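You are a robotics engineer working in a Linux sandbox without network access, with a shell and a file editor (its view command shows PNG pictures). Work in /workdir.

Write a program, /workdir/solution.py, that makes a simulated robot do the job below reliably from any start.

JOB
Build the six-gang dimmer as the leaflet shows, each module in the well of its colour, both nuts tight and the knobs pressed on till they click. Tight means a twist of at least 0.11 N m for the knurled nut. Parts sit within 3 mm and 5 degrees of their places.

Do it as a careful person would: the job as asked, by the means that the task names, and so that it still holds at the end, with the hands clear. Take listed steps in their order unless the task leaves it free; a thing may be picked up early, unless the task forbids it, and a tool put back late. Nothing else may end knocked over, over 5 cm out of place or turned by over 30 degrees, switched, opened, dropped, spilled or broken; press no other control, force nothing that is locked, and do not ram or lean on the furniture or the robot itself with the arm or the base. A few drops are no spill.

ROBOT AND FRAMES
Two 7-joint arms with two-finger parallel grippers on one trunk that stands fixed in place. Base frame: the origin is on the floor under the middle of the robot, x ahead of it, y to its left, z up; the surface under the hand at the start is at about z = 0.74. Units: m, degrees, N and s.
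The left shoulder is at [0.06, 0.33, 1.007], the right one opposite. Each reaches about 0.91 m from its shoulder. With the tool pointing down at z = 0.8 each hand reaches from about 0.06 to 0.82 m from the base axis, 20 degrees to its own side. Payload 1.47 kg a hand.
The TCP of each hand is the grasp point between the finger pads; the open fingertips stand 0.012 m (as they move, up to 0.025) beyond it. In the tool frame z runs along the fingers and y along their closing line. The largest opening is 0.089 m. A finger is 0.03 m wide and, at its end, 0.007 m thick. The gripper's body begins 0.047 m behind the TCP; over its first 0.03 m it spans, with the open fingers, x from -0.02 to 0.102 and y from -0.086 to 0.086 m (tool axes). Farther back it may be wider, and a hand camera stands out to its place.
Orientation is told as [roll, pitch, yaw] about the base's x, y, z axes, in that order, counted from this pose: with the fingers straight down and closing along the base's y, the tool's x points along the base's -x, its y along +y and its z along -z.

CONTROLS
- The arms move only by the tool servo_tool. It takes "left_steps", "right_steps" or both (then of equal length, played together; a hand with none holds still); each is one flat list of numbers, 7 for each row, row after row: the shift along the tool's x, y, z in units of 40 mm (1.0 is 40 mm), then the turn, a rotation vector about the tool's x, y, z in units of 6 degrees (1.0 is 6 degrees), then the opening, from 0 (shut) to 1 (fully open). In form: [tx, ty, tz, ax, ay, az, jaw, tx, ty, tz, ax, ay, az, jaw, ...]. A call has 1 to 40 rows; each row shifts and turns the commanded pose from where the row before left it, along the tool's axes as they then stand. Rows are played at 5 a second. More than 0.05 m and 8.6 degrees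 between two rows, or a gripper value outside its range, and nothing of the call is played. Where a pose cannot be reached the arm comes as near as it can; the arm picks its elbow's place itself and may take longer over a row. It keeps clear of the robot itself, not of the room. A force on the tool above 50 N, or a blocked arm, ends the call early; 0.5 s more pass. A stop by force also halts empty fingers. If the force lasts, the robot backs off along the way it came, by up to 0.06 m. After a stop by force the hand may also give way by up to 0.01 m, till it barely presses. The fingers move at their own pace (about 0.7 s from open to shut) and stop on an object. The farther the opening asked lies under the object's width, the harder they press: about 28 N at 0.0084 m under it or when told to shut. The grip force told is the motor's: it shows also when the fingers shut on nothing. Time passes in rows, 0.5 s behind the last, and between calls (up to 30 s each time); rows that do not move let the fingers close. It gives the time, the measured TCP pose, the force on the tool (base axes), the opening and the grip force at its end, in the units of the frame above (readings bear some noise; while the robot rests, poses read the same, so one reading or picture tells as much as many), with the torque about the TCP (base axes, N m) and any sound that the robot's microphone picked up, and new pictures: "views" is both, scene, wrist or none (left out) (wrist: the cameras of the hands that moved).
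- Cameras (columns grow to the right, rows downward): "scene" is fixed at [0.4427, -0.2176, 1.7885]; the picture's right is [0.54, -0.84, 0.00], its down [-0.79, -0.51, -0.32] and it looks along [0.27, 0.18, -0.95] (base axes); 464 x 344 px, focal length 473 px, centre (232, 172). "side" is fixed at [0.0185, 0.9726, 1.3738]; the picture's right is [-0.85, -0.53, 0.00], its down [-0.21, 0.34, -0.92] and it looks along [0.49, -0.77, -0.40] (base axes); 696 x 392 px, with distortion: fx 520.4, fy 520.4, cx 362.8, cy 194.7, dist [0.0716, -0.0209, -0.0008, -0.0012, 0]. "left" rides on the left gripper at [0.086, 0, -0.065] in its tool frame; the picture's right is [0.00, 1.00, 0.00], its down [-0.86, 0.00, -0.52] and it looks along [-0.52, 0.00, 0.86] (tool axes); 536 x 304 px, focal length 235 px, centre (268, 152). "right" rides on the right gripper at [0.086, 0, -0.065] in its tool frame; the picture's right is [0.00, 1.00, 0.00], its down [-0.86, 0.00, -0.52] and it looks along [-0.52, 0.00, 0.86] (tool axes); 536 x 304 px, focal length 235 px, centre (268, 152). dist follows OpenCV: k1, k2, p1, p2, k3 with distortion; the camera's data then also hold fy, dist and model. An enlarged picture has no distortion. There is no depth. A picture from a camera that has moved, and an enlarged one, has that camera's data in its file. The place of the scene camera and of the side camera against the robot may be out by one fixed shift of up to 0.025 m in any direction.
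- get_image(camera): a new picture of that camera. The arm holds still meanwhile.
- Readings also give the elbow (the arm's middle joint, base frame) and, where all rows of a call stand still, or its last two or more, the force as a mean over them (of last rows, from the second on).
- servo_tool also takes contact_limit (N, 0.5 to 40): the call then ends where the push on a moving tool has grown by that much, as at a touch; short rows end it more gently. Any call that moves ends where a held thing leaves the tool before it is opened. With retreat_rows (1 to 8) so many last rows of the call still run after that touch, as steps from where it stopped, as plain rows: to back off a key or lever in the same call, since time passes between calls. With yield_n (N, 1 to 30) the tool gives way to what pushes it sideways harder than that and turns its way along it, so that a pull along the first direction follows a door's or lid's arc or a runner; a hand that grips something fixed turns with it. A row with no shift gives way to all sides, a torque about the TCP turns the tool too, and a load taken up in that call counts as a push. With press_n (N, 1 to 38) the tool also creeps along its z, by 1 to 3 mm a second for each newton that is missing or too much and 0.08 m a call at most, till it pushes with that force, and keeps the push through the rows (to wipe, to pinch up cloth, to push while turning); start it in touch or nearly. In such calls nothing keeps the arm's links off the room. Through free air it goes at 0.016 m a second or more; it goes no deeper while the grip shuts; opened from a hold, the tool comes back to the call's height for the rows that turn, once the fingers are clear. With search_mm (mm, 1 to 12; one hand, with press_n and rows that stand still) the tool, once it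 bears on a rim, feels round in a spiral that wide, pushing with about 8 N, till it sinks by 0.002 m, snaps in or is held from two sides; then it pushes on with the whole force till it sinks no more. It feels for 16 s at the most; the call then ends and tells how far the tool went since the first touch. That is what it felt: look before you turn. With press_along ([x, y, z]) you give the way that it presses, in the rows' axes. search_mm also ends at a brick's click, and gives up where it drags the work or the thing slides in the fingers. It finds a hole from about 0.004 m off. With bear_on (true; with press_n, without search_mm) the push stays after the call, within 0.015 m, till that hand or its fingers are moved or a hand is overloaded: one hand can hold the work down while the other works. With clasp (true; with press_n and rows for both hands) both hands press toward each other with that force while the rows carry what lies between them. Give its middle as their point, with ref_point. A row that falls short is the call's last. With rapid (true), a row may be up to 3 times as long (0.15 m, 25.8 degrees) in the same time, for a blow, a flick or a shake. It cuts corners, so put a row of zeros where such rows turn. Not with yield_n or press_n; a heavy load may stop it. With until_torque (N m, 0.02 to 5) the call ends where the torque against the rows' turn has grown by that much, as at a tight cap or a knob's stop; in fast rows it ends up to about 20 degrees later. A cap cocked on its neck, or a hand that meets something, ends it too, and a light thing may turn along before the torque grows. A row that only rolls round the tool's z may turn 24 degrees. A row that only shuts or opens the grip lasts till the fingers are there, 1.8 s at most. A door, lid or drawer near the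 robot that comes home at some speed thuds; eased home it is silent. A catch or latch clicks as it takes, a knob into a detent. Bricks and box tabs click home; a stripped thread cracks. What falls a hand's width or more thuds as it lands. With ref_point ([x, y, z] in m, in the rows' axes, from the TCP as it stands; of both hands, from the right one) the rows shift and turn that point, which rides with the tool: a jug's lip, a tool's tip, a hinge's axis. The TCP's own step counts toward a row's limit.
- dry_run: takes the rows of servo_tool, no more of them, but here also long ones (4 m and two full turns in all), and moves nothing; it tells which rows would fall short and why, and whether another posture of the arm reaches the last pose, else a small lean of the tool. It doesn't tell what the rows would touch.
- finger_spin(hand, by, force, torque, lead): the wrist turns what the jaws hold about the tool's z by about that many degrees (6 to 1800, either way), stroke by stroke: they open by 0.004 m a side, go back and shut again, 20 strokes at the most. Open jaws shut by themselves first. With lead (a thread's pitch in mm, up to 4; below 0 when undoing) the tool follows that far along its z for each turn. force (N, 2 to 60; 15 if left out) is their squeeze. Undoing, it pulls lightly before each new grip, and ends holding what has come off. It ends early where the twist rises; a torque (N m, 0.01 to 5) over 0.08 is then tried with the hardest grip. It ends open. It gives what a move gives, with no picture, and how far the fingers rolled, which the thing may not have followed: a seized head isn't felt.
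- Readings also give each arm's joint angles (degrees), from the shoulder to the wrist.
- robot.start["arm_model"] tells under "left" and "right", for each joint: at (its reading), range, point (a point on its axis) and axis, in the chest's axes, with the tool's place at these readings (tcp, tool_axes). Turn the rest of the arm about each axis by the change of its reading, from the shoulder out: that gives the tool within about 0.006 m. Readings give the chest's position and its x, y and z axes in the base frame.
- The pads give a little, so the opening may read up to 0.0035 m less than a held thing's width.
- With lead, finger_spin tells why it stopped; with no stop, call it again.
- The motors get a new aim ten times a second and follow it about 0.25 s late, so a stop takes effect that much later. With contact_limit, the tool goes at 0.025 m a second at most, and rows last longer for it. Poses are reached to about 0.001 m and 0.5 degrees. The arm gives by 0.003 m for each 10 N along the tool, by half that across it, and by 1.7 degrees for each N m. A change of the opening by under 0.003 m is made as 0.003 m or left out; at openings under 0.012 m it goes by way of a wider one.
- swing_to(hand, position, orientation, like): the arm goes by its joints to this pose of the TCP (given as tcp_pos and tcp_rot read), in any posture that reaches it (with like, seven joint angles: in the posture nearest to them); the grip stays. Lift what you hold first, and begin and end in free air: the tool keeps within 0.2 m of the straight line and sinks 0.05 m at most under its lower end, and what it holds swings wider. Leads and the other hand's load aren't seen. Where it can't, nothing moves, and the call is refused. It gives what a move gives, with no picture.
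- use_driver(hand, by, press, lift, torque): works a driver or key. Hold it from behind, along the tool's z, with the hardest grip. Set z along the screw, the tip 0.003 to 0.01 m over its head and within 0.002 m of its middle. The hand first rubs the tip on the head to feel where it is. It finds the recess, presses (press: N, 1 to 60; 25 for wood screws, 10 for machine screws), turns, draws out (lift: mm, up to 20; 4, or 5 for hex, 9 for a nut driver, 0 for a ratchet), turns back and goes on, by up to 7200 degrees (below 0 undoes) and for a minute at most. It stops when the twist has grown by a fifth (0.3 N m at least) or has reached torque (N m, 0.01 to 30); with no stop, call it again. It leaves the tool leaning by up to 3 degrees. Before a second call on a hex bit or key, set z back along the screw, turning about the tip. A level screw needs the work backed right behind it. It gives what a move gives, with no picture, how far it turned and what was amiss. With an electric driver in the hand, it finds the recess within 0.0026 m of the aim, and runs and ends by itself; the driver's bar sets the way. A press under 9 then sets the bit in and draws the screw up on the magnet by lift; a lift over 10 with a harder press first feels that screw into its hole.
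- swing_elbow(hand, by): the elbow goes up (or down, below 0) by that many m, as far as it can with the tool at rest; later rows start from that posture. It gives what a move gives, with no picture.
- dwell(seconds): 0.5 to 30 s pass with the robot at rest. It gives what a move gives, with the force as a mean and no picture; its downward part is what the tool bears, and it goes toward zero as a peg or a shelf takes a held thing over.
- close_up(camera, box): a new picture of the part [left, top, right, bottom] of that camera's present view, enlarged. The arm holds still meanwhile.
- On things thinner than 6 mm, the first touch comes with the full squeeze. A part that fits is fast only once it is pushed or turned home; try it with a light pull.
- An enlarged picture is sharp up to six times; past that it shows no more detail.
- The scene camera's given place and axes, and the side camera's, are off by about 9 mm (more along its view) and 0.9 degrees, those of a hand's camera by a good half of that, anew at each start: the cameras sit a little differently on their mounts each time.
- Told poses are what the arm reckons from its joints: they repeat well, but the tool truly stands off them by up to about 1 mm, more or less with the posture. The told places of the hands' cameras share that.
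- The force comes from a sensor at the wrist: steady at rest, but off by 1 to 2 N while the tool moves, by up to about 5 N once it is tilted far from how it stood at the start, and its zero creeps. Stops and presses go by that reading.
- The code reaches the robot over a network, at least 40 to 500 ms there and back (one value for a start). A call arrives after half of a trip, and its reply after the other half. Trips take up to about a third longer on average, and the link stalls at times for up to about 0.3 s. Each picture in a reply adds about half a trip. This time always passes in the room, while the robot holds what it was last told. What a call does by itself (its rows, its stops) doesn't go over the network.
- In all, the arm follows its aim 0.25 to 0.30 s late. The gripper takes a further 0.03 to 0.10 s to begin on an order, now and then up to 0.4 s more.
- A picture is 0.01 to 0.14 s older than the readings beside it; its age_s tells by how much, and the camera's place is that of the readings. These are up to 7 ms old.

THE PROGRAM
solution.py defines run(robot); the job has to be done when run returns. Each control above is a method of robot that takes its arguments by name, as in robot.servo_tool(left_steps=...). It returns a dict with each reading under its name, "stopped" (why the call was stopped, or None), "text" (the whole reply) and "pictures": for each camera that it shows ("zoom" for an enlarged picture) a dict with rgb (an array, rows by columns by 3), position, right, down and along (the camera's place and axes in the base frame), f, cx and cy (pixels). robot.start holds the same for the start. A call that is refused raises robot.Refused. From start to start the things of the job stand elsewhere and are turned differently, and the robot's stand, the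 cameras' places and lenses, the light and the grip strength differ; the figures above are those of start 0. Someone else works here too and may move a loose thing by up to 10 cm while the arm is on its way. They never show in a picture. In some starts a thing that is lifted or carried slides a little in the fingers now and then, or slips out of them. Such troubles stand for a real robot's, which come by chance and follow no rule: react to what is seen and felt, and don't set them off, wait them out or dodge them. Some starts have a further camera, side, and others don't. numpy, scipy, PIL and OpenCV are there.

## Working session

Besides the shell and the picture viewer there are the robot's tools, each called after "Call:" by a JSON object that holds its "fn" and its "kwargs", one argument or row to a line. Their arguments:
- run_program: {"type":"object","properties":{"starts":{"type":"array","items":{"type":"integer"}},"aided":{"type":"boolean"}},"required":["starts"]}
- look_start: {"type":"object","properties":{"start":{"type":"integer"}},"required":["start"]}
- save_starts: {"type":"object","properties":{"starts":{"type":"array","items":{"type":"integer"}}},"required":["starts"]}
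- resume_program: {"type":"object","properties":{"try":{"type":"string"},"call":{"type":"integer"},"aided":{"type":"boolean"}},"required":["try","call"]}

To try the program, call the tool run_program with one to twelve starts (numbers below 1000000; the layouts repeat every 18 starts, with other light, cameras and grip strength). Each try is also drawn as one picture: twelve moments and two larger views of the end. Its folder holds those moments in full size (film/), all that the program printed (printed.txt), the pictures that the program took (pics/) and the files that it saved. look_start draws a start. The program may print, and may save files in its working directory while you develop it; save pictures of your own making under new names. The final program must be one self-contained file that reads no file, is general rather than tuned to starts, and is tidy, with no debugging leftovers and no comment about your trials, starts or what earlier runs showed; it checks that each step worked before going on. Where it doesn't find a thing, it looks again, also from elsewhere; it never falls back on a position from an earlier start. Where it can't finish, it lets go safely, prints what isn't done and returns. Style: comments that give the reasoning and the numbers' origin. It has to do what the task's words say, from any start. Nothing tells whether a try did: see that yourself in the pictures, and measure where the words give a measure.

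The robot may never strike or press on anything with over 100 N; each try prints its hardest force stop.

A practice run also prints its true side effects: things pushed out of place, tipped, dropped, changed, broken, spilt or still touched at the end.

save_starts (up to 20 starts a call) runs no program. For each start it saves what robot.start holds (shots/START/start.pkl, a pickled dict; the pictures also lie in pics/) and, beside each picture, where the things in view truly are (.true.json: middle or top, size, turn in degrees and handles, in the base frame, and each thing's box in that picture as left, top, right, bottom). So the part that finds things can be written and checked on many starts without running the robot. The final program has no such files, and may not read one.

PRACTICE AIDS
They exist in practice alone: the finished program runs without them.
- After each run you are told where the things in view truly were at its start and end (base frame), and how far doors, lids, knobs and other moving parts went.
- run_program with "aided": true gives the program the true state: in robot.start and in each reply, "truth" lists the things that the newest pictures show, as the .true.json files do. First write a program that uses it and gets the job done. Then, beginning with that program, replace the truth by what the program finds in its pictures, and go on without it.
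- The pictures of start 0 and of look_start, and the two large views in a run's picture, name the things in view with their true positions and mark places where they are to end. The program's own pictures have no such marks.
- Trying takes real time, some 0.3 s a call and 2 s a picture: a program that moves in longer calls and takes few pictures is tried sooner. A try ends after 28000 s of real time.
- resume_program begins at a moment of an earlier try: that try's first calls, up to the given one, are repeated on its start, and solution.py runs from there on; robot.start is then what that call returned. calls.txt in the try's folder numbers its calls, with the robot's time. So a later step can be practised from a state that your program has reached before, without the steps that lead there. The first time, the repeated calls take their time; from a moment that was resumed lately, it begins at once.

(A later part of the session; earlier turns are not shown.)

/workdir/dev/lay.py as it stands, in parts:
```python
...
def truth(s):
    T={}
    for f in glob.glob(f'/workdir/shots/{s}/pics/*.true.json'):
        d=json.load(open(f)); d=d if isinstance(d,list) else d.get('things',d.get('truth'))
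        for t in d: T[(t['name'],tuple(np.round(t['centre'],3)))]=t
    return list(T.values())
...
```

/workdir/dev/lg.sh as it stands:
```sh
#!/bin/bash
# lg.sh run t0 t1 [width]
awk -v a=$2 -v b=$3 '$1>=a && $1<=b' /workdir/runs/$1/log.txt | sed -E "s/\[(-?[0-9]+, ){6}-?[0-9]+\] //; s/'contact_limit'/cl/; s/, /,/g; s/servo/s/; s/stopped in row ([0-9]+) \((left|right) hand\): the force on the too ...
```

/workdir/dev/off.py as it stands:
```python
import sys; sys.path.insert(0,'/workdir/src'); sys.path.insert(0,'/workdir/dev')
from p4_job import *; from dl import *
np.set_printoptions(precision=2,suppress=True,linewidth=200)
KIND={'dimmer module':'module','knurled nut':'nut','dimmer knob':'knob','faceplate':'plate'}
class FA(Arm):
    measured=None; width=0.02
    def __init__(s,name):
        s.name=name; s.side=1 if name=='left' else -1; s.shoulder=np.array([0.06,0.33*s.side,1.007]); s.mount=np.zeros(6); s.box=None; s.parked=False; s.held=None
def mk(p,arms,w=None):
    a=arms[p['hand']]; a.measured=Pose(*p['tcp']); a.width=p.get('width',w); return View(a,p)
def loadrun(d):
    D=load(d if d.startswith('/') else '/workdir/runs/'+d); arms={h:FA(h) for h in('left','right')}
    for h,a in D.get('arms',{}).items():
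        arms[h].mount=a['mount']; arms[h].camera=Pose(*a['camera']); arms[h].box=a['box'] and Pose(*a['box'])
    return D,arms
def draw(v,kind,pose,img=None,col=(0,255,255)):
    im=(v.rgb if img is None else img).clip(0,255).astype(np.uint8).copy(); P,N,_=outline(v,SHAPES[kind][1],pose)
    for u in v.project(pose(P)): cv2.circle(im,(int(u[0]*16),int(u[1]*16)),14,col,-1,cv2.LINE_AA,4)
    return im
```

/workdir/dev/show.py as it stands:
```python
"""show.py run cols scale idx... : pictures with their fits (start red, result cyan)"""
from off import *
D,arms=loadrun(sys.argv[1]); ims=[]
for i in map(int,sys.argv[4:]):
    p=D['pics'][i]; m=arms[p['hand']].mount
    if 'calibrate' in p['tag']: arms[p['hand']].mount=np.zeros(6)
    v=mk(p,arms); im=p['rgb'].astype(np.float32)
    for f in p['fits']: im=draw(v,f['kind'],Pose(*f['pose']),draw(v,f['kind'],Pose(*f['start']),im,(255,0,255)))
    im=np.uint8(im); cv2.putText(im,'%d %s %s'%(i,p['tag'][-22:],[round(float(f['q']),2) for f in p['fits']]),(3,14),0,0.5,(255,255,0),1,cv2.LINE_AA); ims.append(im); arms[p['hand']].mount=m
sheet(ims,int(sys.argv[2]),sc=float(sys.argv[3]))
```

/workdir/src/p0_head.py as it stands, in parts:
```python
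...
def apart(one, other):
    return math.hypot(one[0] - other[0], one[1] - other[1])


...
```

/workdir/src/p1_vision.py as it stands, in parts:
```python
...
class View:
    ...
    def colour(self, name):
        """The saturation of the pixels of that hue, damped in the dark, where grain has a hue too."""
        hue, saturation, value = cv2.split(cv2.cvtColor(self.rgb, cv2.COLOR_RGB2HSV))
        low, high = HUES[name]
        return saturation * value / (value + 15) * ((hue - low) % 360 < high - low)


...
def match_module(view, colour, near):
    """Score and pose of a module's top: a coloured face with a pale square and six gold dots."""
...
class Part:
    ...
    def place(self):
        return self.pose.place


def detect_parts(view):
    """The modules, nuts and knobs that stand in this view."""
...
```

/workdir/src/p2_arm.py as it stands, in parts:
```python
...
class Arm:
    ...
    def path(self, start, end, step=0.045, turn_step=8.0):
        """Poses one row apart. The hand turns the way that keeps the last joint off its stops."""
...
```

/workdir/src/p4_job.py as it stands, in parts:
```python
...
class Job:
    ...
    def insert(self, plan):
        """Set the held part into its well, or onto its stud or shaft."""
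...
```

```bash
cd /workdir; grep -h "search_mm" runs/0*/log.txt runs/0*/printed.txt | sed -E "s/\[(-?[0-9]+, ){6}-?[0-9]+\] //; s/, /,/g" | cut -c1-520 | head -20; dev/lg.sh 022_start16 0 2000 | grep -B6 -A3 "left the tool" | cut -c1-220 | head -30;  dev/lg.sh 022_start3 185 200 | cut -c1-220
```

```text
 119.4 handle/insert #62 l servo 1 {'press_n': 8,'search_mm': 3} [639.6,-16.3,782.9] [0.0,0.0,89.9] F [-0.1,0.0,0.8] w 38.0 ['the left tool went since the first touch: [-0.0057,-0.0014,-0.0089]','stopped in row 1 (left hand): it sank and bears again,or is held from two sides; the commanded pose is now the measured one']
 340.0 handle/insert #195 r servo 1 {'press_n': 8,'search_mm': 3} [579.9,156.6,787.1] [-0.2,10.4,-89.1] F [0.5,0.0,1.0] w 38.1 ['the right tool went since the first touch: [-0.0007,0.0019,-0.009]','stopped in row 1 (right hand): it sank and bears again,or is held from two sides; the commanded pose is now the measured one']
 204.5 handle/insert #112 r servo 1 {'press_n': 8,'search_mm': 3} [587.7,-42.9,792.2] [0.3,0.2,-90.2] F [-1.0,0.9,6.6] w 38.0 ['the right tool went since the first touch: [0.0028,0.0007,0.0]']
 255.6 handle/insert #133 r servo 1 {'press_n': 8,'search_mm': 3} [587.4,-78.0,793.6] [0.1,0.3,-90.0] F [-1.4,1.8,6.9] w 38.0 ['the right tool went since the first touch: [0.0026,0.0016,0.0001]']
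 295.4 handle/insert #154 r servo 1 {'press_n': 8,'search_mm': 3} [579.7,-43.3,787.7] [-0.1,-0.4,-89.6] F [-0.4,-0.6,0.5] w 38.0 ['the right tool went since the first touch: [-0.0045,0.0037,-0.009]','stopped in row 1 (right hand): it sank and bears again,or is held from two sides; the commanded pose is now the measured one']
 341.5 handle/insert #171 r servo 1 {'press_n': 8,'search_mm': 3} [589.2,-79.3,792.2] [0.3,0.2,-90.6] F [-1.1,1.1,6.8] w 38.0 ['the right tool went since the first touch: [0.0029,0.0,0.0]']
 416.8 handle/insert #207 r servo 1 {'press_n': 8,'search_mm': 3} [645.4,-41.5,835.1] [0.2,9.8,-90.6] F [-0.9,-1.9,8.4] w 38.0 ['the right tool went since the first touch: [0.0003,0.0029,-0.0001]']
 463.9 handle/insert #227 r servo 1 {'press_n': 8,'search_mm': 3} [588.3,-44.0,829.3] [0.2,0.2,-90.6] F [0.0,1.2,6.6] w 38.0 ['the right tool went since the first touch: [0.003,-0.0001,0.0]']
 505.2 handle/insert #248 r servo 1 {'press_n': 8,'search_mm': 3} [580.0,-79.6,787.8] [-0.1,-0.1,-89.6] F [-0.3,-0.5,1.1] w 38.0 ['the right tool went since the first touch: [-0.0052,0.0026,-0.0089]','stopped in row 1 (right hand): it sank and bears again,or is held from two sides; the commanded pose is now the measured one']
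 548.7 handle/insert #264 r servo 1 {'press_n': 8,'search_mm': 3} [584.4,-83.4,827.9] [0.4,0.3,-90.4] F [1.5,0.8,6.2] w 38.0 ['the right tool went since the first touch: [-0.0002,-0.0041,0.0]']
 616.4 handle/insert #292 r servo 1 {'press_n': 8,'search_mm': 3} [642.5,-41.8,832.2] [0.3,-0.1,-89.7] F [-0.7,-1.7,8.4] w 38.0 ['the right tool went since the first touch: [-0.0018,0.0028,-0.0001]']
 660.3 handle/insert #312 r servo 1 {'press_n': 8,'search_mm': 3} [642.6,-47.2,836.4] [0.3,0.1,-88.3] F [1.0,-2.3,8.6] w 38.0 ['the right tool went since the first touch: [-0.001,-0.0008,0.0001]']
 321.6 handle/insert #170 l servo 1 {'press_n': 8,'search_mm': 3} [580.4,33.2,783.8] [-0.1,-0.1,90.2] F [-0.1,0.5,0.5] w 38.1 ['the left tool went since the first touch: [-0.0009,0.0008,-0.0077]','stopped in row 1 (left hand): it sank and bears again,or is held from two sides; the commanded pose is now the measured one']
 248.2 handle/insert #111 r servo 1 {'press_n': 8,'search_mm': 3} [579.4,54.0,783.7] [0.2,1.1,-89.0] F [5.0,7.2,7.1] w 38.0 ['the right tool went since the first touch: [-0.0002,-0.0005,0.0]']
 166.8 handle/insert #79 r servo 1 {'press_n': 8,'search_mm': 3} [630.2,-30.5,785.0] [0.0,0.5,-89.8] F [-0.2,0.3,0.5] w 38.1 ['the right tool went since the first touch: [-0.0004,0.0009,-0.0088]','stopped in row 1 (right hand): it sank and bears again,or is held from two sides; the commanded pose is now the measured one']
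 430.8 handle/insert #217 r servo 1 {'press_n': 8,'search_mm': 3} [660.1,-90.2,808.1] [-0.4,-0.2,-89.6] F [-0.9,-0.7,0.3] w 18.0 ['the right tool went since the first touch: [-0.001,-0.0013,-0.0036]','stopped in row 1 (right hand): it sank and bears again,or is held from two sides; the commanded pose is now the measured one']
 212.9 handle/insert #98 r servo 1 {'press_n': 8,'search_mm': 3} [579.5,-115.2,787.0] [0.2,9.4,-91.3] F [2.5,4.0,6.8] w 38.0 ['the right tool went since the first touch: [-0.0007,0.0007,0.0001]']
 350.1 handle/insert #170 r servo 1 {'press_n': 8,'search_mm': 3} [641.4,-119.0,819.4] [0.3,0.1,-90.4] F [1.1,1.2,6.7] w 38.0 ['the right tool went since the first touch: [0.0003,-0.0038,0.0]']
 398.6 handle/insert #190 r servo 1 {'press_n': 8,'search_mm': 3} [641.4,-118.5,819.5] [0.5,0.4,-90.5] F [2.1,0.3,7.8] w 38.0 ['the right tool went since the first touch: [0.0007,-0.0037,0.0]']
 446.9 handle/insert #210 r servo 1 {'press_n': 8,'search_mm': 3} [643.7,-115.4,819.5] [0.1,0.4,-90.1] F [-0.5,0.7,8.7] w 38.0 ['the right tool went since the first touch: [0.0027,0.0003,-0.0001]']
 248.2 handle/inspect FIT 43 module q 0.99 [624.5,-397.4,740.0] yaw 21.5 d [-0.2,0.3,0.0] [0.0,0.0,1.5]
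 248.2 handle PLAN right module green [624.5,-397.4] lean 0 w 0.038 facing 22 cost 6.2 clear 2.5 [0.0,-30.0] 0
 250.0 take/travel #121 r s 4 [624.7,-397.8,846.4] [0.1,0.2,-158.4] F [-0.2,-0.3,0.3] w 50.2 
 253.9 handle/take #122 r s 17 {cl: 5} [624.9,-397.5,779.9] [0.1,0.2,-158.5] F [-0.4,-0.1,0.4] w 50.2 
 255.3 handle/take #123 r s 2 [624.8,-397.5,780.0] [0.0,0.2,-158.4] F [-0.6,-0.1,1.0] w 38.0 
 257.5 travel/rise #124 r s 8 [625.1,-397.5,845.6] [-0.3,-0.2,-158.4] F [-0.1,0.0,-0.1] w 38.0 
 260.2 insert/travel #125 r s 12 [639.7,-78.7,845.9] [-0.1,0.0,-89.7] F [-0.5,-0.1,0.5] w 28.1 ['stopped in row 12 (right hand): the held thing left the tool; the commanded pose is now the measured on
 260.2 insert/travel SETBACK stopped in row 12 (right hand): the held thing left the tool; the commanded pose is now the measured one
 261.4 let_go/release #126 r s 2 [639.7,-78.9,846.0] [-0.1,0.0,-89.7] F [-0.4,-0.4,0.2] w 34.7 
 263.1 travel/park #127 r s 6 [599.6,-79.0,925.4] [-0.1,0.0,-89.7] F [-0.3,-0.3,0.2] w 34.7 
 264.8 travel/park #128 r swing 0 [419.1,-450.5,999.2] [0.1,0.3,179.7] F [-0.5,0.0,0.0] w 34.7 
 186.8 look/travel #87 r s 11 [618.8,-394.4,860.2] [0.1,-0.1,115.9] F [-0.2,0.3,0.2] w 50.1 
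 186.8 handle/inspect FIT 35 module q 0.99 [629.0,-413.7,740.0] yaw 115.3 d [-0.2,-0.0,0.0] [0.0,0.0,-0.7]
 186.8 handle PLAN right module red [629.0,-413.7] lean 0 w 0.038 facing 295 cost 4.1 clear 146.5 [-35.6,30.0] 0
 189.0 take/travel #90 r s 4 [628.9,-413.8,846.5] [0.1,-0.1,115.4] F [-0.5,0.1,0.1] w 50.1 
 193.1 handle/take #91 r s 17 {cl: 5} [628.9,-413.4,780.2] [0.1,-0.1,115.4] F [-0.4,0.1,0.3] w 50.1 
 194.4 handle/take #92 r s 2 [628.9,-413.5,780.4] [0.1,-0.1,115.4] F [-0.4,0.0,0.5] w 38.1 
 195.7 travel/rise #93 r s 8 [629.6,-413.7,831.8] [-0.1,0.0,115.4] F [-0.3,0.3,0.4] w 28.0 ['stopped in row 4 (right hand): the held thing left the tool; the commanded pose is now the measured one']
 195.7 travel/rise SETBACK stopped in row 4 (right hand): the held thing left the tool; the commanded pose is now the measured one
 197.0 let_go/release #94 r s 2 [629.6,-413.8,831.8] [0.0,-0.1,115.4] F [-0.1,0.0,0.0] w 34.7 
 198.8 travel/park #95 r s 6 [600.2,-413.8,911.4] [0.0,-0.1,115.4] F [-0.3,0.1,0.0] w 34.7 
```

```bash
cd /workdir; for r in 0 2 3 8 12 16; do echo == $r; grep -E "see_held FIT [0-9]+ (module|plate)|MOUNT|PLAN.*mod.*\] [0-9]+$" runs/022_start$r/log.txt | awk '/PLAN/{h=$4" "$10;next} /MOUNT/{print;next} {print h, $4,$5,$7,$13,$14,$15,$16,$17,$18,$19}' | cut -c1-170; done
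```

```text
== 0
  75.8 learn_bench/calibrate MOUNT [1.7, 0.3, -10.4] [0.17, 0.84, -0.71] box [610.5, 19.3, 744.0] 90.80 rms 0.35 7
 108.2 learn_bench/calibrate MOUNT [-1.6, -3.3, 5.5] [-0.16, -0.32, -0.1] box [609.8, 19.9, 744.0] 90.02 rms 0.12 7
left 0 26 module 0.93 d [0.1, 0.3, -0.0] [0.0, 0.0, 0.0]
right 0 30 module 0.92 d [-0.4, -0.9, 0.0] [0.0, 0.0, 0.0]
right 0 34 module 0.92 d [-0.5, -1.1, -0.0] [0.0, 0.0, 0.0]
right 0 38 module 0.85 d [0.4, -1.0, -0.0] [0.0, 0.0, 0.0]
right 10 44 module 0.95 d [-0.7, -1.0, -0.1] [0.0, 0.0, 0.0]
right 0 50 module 0.95 d [-1.0, -1.0, -0.1] [0.0, 0.0, 0.0]
right 0 56 plate 0.73 d [-0.2, -2.2, 0.9] [0.1, 0.1, 0.2]
== 2
  82.6 learn_bench/calibrate MOUNT [0.6, 5.7, -3.6] [0.21, 0.1, 0.63] box [659.5, -79.4, 743.9] 89.97 rms 0.09 7
 119.3 learn_bench/calibrate MOUNT [-4.6, 0.2, -11.6] [-0.14, 0.51, -0.37] box [659.8, -79.9, 743.8] 90.21 rms 0.11 7
right 0 28 module 0.94 d [0.8, 0.6, -0.0] [0.0, 0.0, 0.0]
right 0 32 module 0.95 d [0.9, 0.9, -0.1] [0.0, 0.0, 0.0]
right 0 36 module 0.94 d [0.4, 1.0, 0.1] [0.0, 0.0, 0.0]
right 10 40 module 0.96 d [-0.1, 1.1, 0.0] [0.0, 0.0, 0.0]
right 0 44 module 0.95 d [0.7, 0.8, 0.2] [0.0, 0.0, 0.0]
right 0 50 module 0.95 d [0.5, 0.9, 0.0] [0.0, 0.0, 0.0]
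right 0 56 plate 0.91 d [0.4, 0.5, 0.6] [0.1, -0.1, -0.1]
== 3
  75.4 learn_bench/calibrate MOUNT [-2.1, -4.1, -0.8] [-0.3, -0.14, 0.46] box [610.8, 69.9, 743.8] 90.09 rms 0.07 7
 107.5 learn_bench/calibrate MOUNT [0.5, -5.5, -7.5] [0.08, -0.21, -0.04] box [610.7, 69.6, 744.5] 89.63 rms 0.08 7
right 0 26 module 0.93 d [-0.4, -0.5, -0.2] [0.0, 0.0, 0.0]
right 0 30 module 0.94 d [-0.6, -0.5, -0.2] [0.0, 0.0, 0.0]
right 0 46 module 0.93 d [-0.8, -0.4, -0.1] [0.0, 0.0, 0.0]
right 10 52 module 0.81 d [0.4, 0.1, -0.7] [0.0, 0.0, 0.0]
left 20 56 module 0.94 d [-0.4, 0.5, 0.1] [0.0, 0.0, 0.0]
left 20 60 module 0.96 d [0.1, 0.3, 0.3] [0.0, 0.0, 0.0]
left 20 64 plate 0.89 d [0.3, -0.2, -2.2] [-0.0, -0.1, -0.3]
== 8
  75.9 learn_bench/calibrate MOUNT [-0.5, -1.5, 3.8] [-0.13, 0.17, 0.33] box [610.3, 120.2, 743.8] 89.76 rms 0.11 7
 107.7 learn_bench/calibrate MOUNT [2.7, -0.1, -4.6] [0.09, -0.58, 0.05] box [611.5, 121.5, 744.1] 89.42 rms 0.13 7
left 10 26 module 0.92 d [-0.3, 0.8, 0.1] [0.0, 0.0, 0.0]
right 10 32 module 0.95 d [-0.5, -0.2, -0.3] [0.0, 0.0, 0.0]
left 10 36 module 0.95 d [-0.1, 0.9, 0.2] [0.0, 0.0, 0.0]
right 0 42 module 0.93 d [-0.9, 0.0, -0.3] [0.0, 0.0, 0.0]
left 0 48 module 0.86 d [0.7, 0.7, 0.1] [0.0, 0.0, 0.0]
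right 20 54 module 0.90 d [0.1, -0.1, -0.1] [0.0, 0.0, 0.0]
right 20 58 plate 0.80 d [0.4, 0.7, 0.5] [-0.1, -0.1, -0.2]
== 12
  71.7 learn_bench/calibrate MOUNT [0.4, -2.7, -3.5] [-0.2, 0.47, 0.26] box [660.0, -31.3, 743.9] 90.78 rms 0.14 7
 103.6 learn_bench/calibrate MOUNT [-0.7, -2.1, -7.8] [0.05, -0.29, 0.29] box [660.4, -30.9, 744.3] 90.33 rms 0.09 7
left 0 26 module 0.96 d [0.4, 0.0, -0.0] [0.0, 0.0, 0.0]
right 0 30 module 0.87 d [-0.6, -1.0, 0.1] [0.0, 0.0, 0.0]
right 20 34 module 0.95 d [-0.8, -1.1, -0.2] [0.0, 0.0, 0.0]
right 10 38 module 0.84 d [-2.4, -0.5, 0.1] [0.0, 0.0, 0.0]
right 0 42 module 0.95 d [-1.5, -0.8, 0.1] [0.0, 0.0, 0.0]
right 20 46 module 0.95 d [-0.1, -0.9, -0.3] [0.0, 0.0, 0.0]
right 20 50 plate 0.71 d [0.4, -0.1, 0.6] [-0.2, 0.0, -0.2]
== 16
  66.0 learn_bench/calibrate MOUNT [1.1, 1.3, 2.5] [0.15, -0.43, -0.49] box [609.2, -79.4, 743.1] 90.37 rms 0.11 7
  96.2 learn_bench/calibrate MOUNT [0.1, -4.0, -2.5] [0.67, -0.4, 0.45] box [610.6, -79.6, 744.7] 89.44 rms 0.09 7
right 0 28 module 0.94 d [1.8, 0.6, -0.5] [0.0, 0.0, 0.0]
right 20 32 module 0.95 d [1.8, 0.3, -0.4] [0.0, 0.0, 0.0]
right 10 36 module 0.96 d [0.4, 0.3, -0.3] [0.0, 0.0, 0.0]
right 0 40 module 0.95 d [1.7, 0.3, -0.4] [0.0, 0.0, 0.0]
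right 0 56 module 0.95 d [0.5, 0.5, -0.6] [0.0, 0.0, 0.0]
right 0 59 module 0.93 d [0.4, 0.5, -0.4] [0.0, 0.0, 0.0]
right 0 62 module 0.94 d [0.5, 0.5, -0.5] [0.0, 0.0, 0.0]
right 0 65 module 0.95 d [0.4, 0.3, -0.5] [0.0, 0.0, 0.0]
```

```bash
cd /workdir; cat > /tmp/a3.py <<'E'
import sys; sys.path.insert(0,'/workdir/dev')
from off import *
import p1_vision as V
from lay import truth
import glob
P=np.array([t['centre'] for s in range(18) for t in truth(s) if 'rest' not in t['name'] and 'plate' not in t['name']]) if isinstance(truth(0),list) else None
print(None if P is None else (P.min(0),P.max(0)))
for r in ['022_start3','022_start8','022_start0']:
    D,arms=loadrun(r); T=[t for t in D['truth']]
    good=[];bad=[]
    for i,p in enumerate(D['pics'][:8]):
        v=mk(p,arms)
        for part in detect_parts(v):
            if part.kind!='module' or part.slant>1: continue
            sc=match_module(v,part.colour,part.place)[0]
            d=min(apart(t['centre'],part.place) for t in T if 'module' in t['name'])
            (good if d<0.02 else bad).append((round(float(sc),2),part.colour[0],*np.round(part.place[:2],2).tolist(),i))
    print(r,'good',sorted(g[0] for g in good),'bad',bad)
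E
python /tmp/a3.py; cat dev/lay.py | head -20; cat dev/mock.py
```

```text
(array([ 0.41, -0.57,  0.75]), array([0.91, 0.48, 0.76]))
022_start3 good [0.18, 0.18, 0.2, 0.21, 0.21, 0.23, 0.25, 0.25, 0.27, 0.27, 0.27, 0.31, 0.31, 0.31, 0.34] bad [(0.13, 'r', 0.62, 0.13, 0), (0.1, 'r', 0.57, 0.02, 2)]
022_start8 good [0.2, 0.21, 0.21, 0.21, 0.22, 0.23, 0.23, 0.23, 0.24, 0.25, 0.27, 0.29, 0.3, 0.34, 0.34, 0.35, 0.38] bad [(0.13, 'r', 0.62, 0.18, 0), (0.1, 'r', 0.57, 0.09, 6)]
022_start0 good [0.18, 0.21, 0.22, 0.22, 0.24, 0.24, 0.25, 0.26, 0.26, 0.28, 0.33, 0.34, 0.4] bad [(0.11, 'r', 0.56, 0.01, 0), (0.12, 'r', 0.62, 0.08, 0), (0.12, 'r', 0.57, -0.02, 2), (0.11, 'r', 0.63, 0.04, 2)]
import json,glob,numpy as np,cv2,pickle
def truth(s):
    T={}
    for f in glob.glob(f'/workdir/shots/{s}/pics/*.true.json'):
        d=json.load(open(f)); d=d if isinstance(d,list) else d.get('things',d.get('truth'))
        for t in d: T[(t['name'],tuple(np.round(t['centre'],3)))]=t
    return list(T.values())
if __name__=='__main__':
    ims=[]
    for s in range(18):
        d=pickle.load(open(f'/workdir/shots/{s}/start.pkl','rb')); p=d['pictures']['scene']
        X,Y=np.meshgrid(np.arange(1.06,0.28,-0.003),np.arange(0.62,-0.66,-0.003),indexing='ij'); P=np.dstack([X,Y,np.full_like(X,0.755)])-p['position']
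        z=P@p['along']; u=p['cx']+p['f']*(P@p['right'])/z; v=p['cy']+p['f']*(P@p['down'])/z
        im=cv2.remap(p['rgb'],np.float32(u),np.float32(v),cv2.INTER_LINEAR)[...,::-1].copy()
        for t in truth(s):
            c=t['centre']; col={'dimmer module':(0,255,255),'knurled nut':(0,128,255),'dimmer knob':(255,0,255)}.get(t['name'],(255,255,0))
            cv2.circle(im,(int((0.62-c[1])/0.003),int((1.06-c[0])/0.003)),7,col,1)
        for sy in(1,-1): cv2.circle(im,(int((0.62-0.33*sy)/0.003),int((1.06-0.06)/0.003)),int(0.70/0.003),(0,255,0),1)
        cv2.putText(im,str(s),(3,16),0,0.6,(0,255,255),2); ims.append(im)
    m=np.vstack([np.hstack(ims[i*4:i*4+4]+[ims[0]*0]*(4-len(ims[i*4:i*4+4]))) for i in range(5)]); cv2.imwrite('/tmp/m.png',m)
"""kinematic mock: catches coding errors, row limits, and near misses of the hand with things"""
import sys,os,types; sys.path.insert(0,'/workdir/dev'); import numpy as np,pickle,math
from lay import truth
BOX={0:(.61,.02),1:(.61,.02),2:(.668,-.078),3:(.61,.08),4:(.62,-.005),5:(.63,.01),6:(.61,.02),7:(.59,.13),8:(.625,.12),9:(.61,.02),10:(.64,0),11:(.68,-.02),12:(.68,-.025),13:(.62,.125),14:(.6,.12),15:(.59,.03),16:(.6,-.07),17:(.61,.11)}
LEAF=pickle.load(open('/workdir/dev/layouts.pkl','rb')) if os.path.exists('/workdir/dev/layouts.pkl') else {}
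def go(s):
    M=types.ModuleType('m'); exec(open('/workdir/solution.py').read(),M.__dict__); P=M.Pose; R=M.Rotation
    T=truth(s); K={'dimmer module':'module','knurled nut':'nut','dimmer knob':'knob'}; cols=iter(M.COLOURS*2)
    things=[M.Part(K[t['name']],P((*t['centre'][:2],.74),M.turn(t['yaw']*('module' in t['name']))),next(cols) if 'module' in t['name'] else None) for t in T if t['name'] in K]
    for k,n in(('nut',2),('knob',6),('module',6)):
        if sum(t.kind==k for t in things)<n: things.append(M.Part(k,P((.47,.1,.74)),next(cols) if k=='module' else None))
    pl=[t for t in T if t['name']=='faceplate'][0]; plate=M.Part('plate',P((*pl['centre'][:2],.778),M.turn(pl['yaw']))); box=P((*LEAF.get(s,{}).get('box',BOX[s]),.744),M.turn(90))
    class Robot:
        class Refused(Exception): pass
        def __init__(r):
            r.start=pickle.load(open(f'/workdir/shots/{s}/start.pkl','rb')); r.last=dict(r.start); r.t=0; r.w={h:0.0888 for h in('left','right')}; r.hold={}; r.n=0; r.worst=0
            r.p={h:P(r.start[h+'_tcp_pos'],R.from_euler('xyz',r.start[h+'_tcp_rot'],degrees=True).as_matrix()@M.Arm.TOOL_AT_ZERO) for h in r.w}
        def rep(r,**k):
            d=dict(r.last,time_s=r.t,stopped=None,text=''); r.n+=1
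            for h,p in r.p.items(): d[h+'_tcp_pos']=p.place.tolist(); d[h+'_tcp_rot']=R.from_matrix(p.axes@M.Arm.TOOL_AT_ZERO).as_euler('xyz',degrees=True).round(1).tolist(); d[h+'_grip_width']=r.w[h]
            d.update(k); return d
        def swing_to(r,hand,position,orientation,like): r.p[hand]=P(position,R.from_euler('xyz',orientation,degrees=True).as_matrix()@M.Arm.TOOL_AT_ZERO); r.t+=3; return r.rep()
        def finger_spin(r,hand,by,**k):
            r.t+=60 if by>400 else 15; r.w[hand]=0.026; r.hold.pop(hand,0); return r.rep(**{'fingers rolled':by,'stopped':'twist' if by!=360 else None})
        def servo_tool(r,left_steps=None,right_steps=None,**k):
            h='left' if left_steps else 'right'; rows=np.reshape(left_steps or right_steps,(-1,7)); assert 1<=len(rows)<=40; r.t+=0.7; p0=r.p[h]
            for q in rows:
                assert np.linalg.norm(q[:3])*.04<=.05 and (np.linalg.norm(q[3:6])*6<=8.6 or (abs(q[[0,1,2,3,4]]).max()<1e-6 and abs(q[5])<=4)) and 0<=q[6]<=1,q
                r.p[h]=r.p[h].moved(np.append(q[:3]*.04,np.radians(q[3:6]*6))); r.t+=0.2; r.worst=max(r.worst,[a for a in job.arms if a.name==h][0].stretch(r.p[h]))
            w=rows[-1][6]*.0888; tip=r.p[h]((0,0,0.02)); stop=None
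            if h in r.hold:
                r.hold[h][0].pose=r.p[h]@r.hold[h][1]
                if w>r.w[h]:
                    t=r.hold.pop(h)[0]
                    if t is plate: t.pose=t.pose.raised(-0.0185)
                    elif t.place[2]<0.7415 and M.apart(t.place,box.place)>0.1: t.pose=P((*t.place[:2],.74),t.pose.axes)
            elif w<r.w[h]-0.011 and len(rows)==2:
                for t in things+[plate]:
                    if M.apart(t.place,tip)<0.02 and tip[2]-t.place[2]<0.06 and t.place[2]<0.741+0.05*(t is plate): r.hold[h]=(t,r.p[h].inverse()@t.pose); r.w[h]=0.047 if t is plate else w+0.009 if w>0 else 0.0055
            if h not in r.hold: r.w[h]=w
            if k.get('contact_limit',9)<=3: stop='touch'; r.p[h]=r.p[h].raised(0.003)
            return r.rep(stopped=stop,**(dict(heard='snap') if 'press_n' in k else {}))
        def get_image(r,camera): r.t+=.3; return r.rep(pictures={camera:r.pic(camera)})
        def close_up(r,camera,box): r.t+=.3; assert 0<=box[0]<box[2]<=536 and 0<=box[1]<box[3]<=304,box; return dict(pictures={'zoom':r.pic(camera)},text='')
        def pic(r,h):
            a=[a for a in job.arms if a.name==h][0]; c=r.p[h]@a.camera
            return dict(r.start['pictures'][h],position=c.place,right=c.axes[:,0],down=c.axes[:,1],along=c.axes[:,2])
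    M.fit=lambda kind,view,start,spread,reach=0:(start,0.9); M.detect_box=lambda v:(0.2,box); M.detect_plate=lambda v,h=0:(1,plate.pose)
    L=LEAF.get(s,{}).get('leaflet',((0.89,0.05,.74),0,0.42)); M.detect_leaflet=lambda v,p:(P(L[0],M.turn(L[1])),L[2]); M.solve_mount=lambda s,b:(np.zeros(6),box,0); M.match_module=lambda v,c,n:(1,min(things,key=lambda t:M.apart(t.place,n)).pose)
    M.detect_parts=lambda v:[M.Part(t.kind,t.pose,t.colour) for t in things if t.place[2]<.741]
    robot=Robot(); job=M.Job(robot); lb=job.learn_bench
    def learn():
        lb()
        for sl,c in zip(job.slots,M.COLOURS*2): sl.colour=c
    job.learn_bench=learn; job.build(); print(s,'t %.0f calls %d stretch %.3f'%(robot.t,robot.n,robot.worst))
for s in map(int,sys.argv[1:]): go(s)
```

```bash
cd /workdir; cat > /tmp/a3.py <<'E'
import sys; sys.path.insert(0,'/workdir/dev')
from off import *
for r in ['022_start3','022_start8','022_start0','022_start2','022_start12','022_start16']:
    D,arms=loadrun(r); box=arms['left'].box
    good=[];bad=[]
    for i,p in enumerate(D['pics']):
        if p['f']>240 or 'calibrate' in p['tag'] or p['time']>330: continue
        v=mk(p,arms); T=(p['truth'] or [])+D['truth']
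        for part in detect_parts(v):
            if part.kind!='module' or part.slant>1 or apart(part.place,box.place)<0.09: continue
            sc=match_module(v,part.colour,part.place)[0]
            d=min(apart(t['centre'],part.place) for t in T if 'module' in t['name'])
            (good if d<0.02 else bad).append((round(float(sc),2),part.colour[0],*np.round(part.place[:2],2).tolist(),i))
    print(r,'good',sorted(g[0] for g in good)[:8],len(good),'bad',bad)
E
python /tmp/a3.py
```

```text
022_start3 good [0.18, 0.18, 0.2, 0.21, 0.21, 0.21, 0.22, 0.23] 35 bad [(0.14, 'r', 0.65, -0.58, 9), (0.18, 'r', 0.75, -0.59, 43)]
022_start8 good [0.2, 0.21, 0.21, 0.21, 0.22, 0.23, 0.23, 0.23] 31 bad [(0.11, 'r', 0.64, -0.56, 9)]
022_start0 good [0.18, 0.21, 0.22, 0.22, 0.24, 0.24, 0.24, 0.25] 28 bad []
022_start2 good [0.17, 0.17, 0.19, 0.21, 0.23, 0.24, 0.24, 0.24] 27 bad []
022_start12 good [0.19, 0.19, 0.22, 0.22, 0.22, 0.23, 0.23, 0.24] 29 bad []
022_start16 good [0.15, 0.18, 0.21, 0.22, 0.23, 0.24, 0.25, 0.25] 25 bad []
```

```bash
cd /workdir; python dev/show.py 022_start3 2 1.0 9 43; cp /tmp/m.png /tmp/m1.png; python dev/show.py 022_start16 2 1.0 57 58 59 60
```

```text
(no output)
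```

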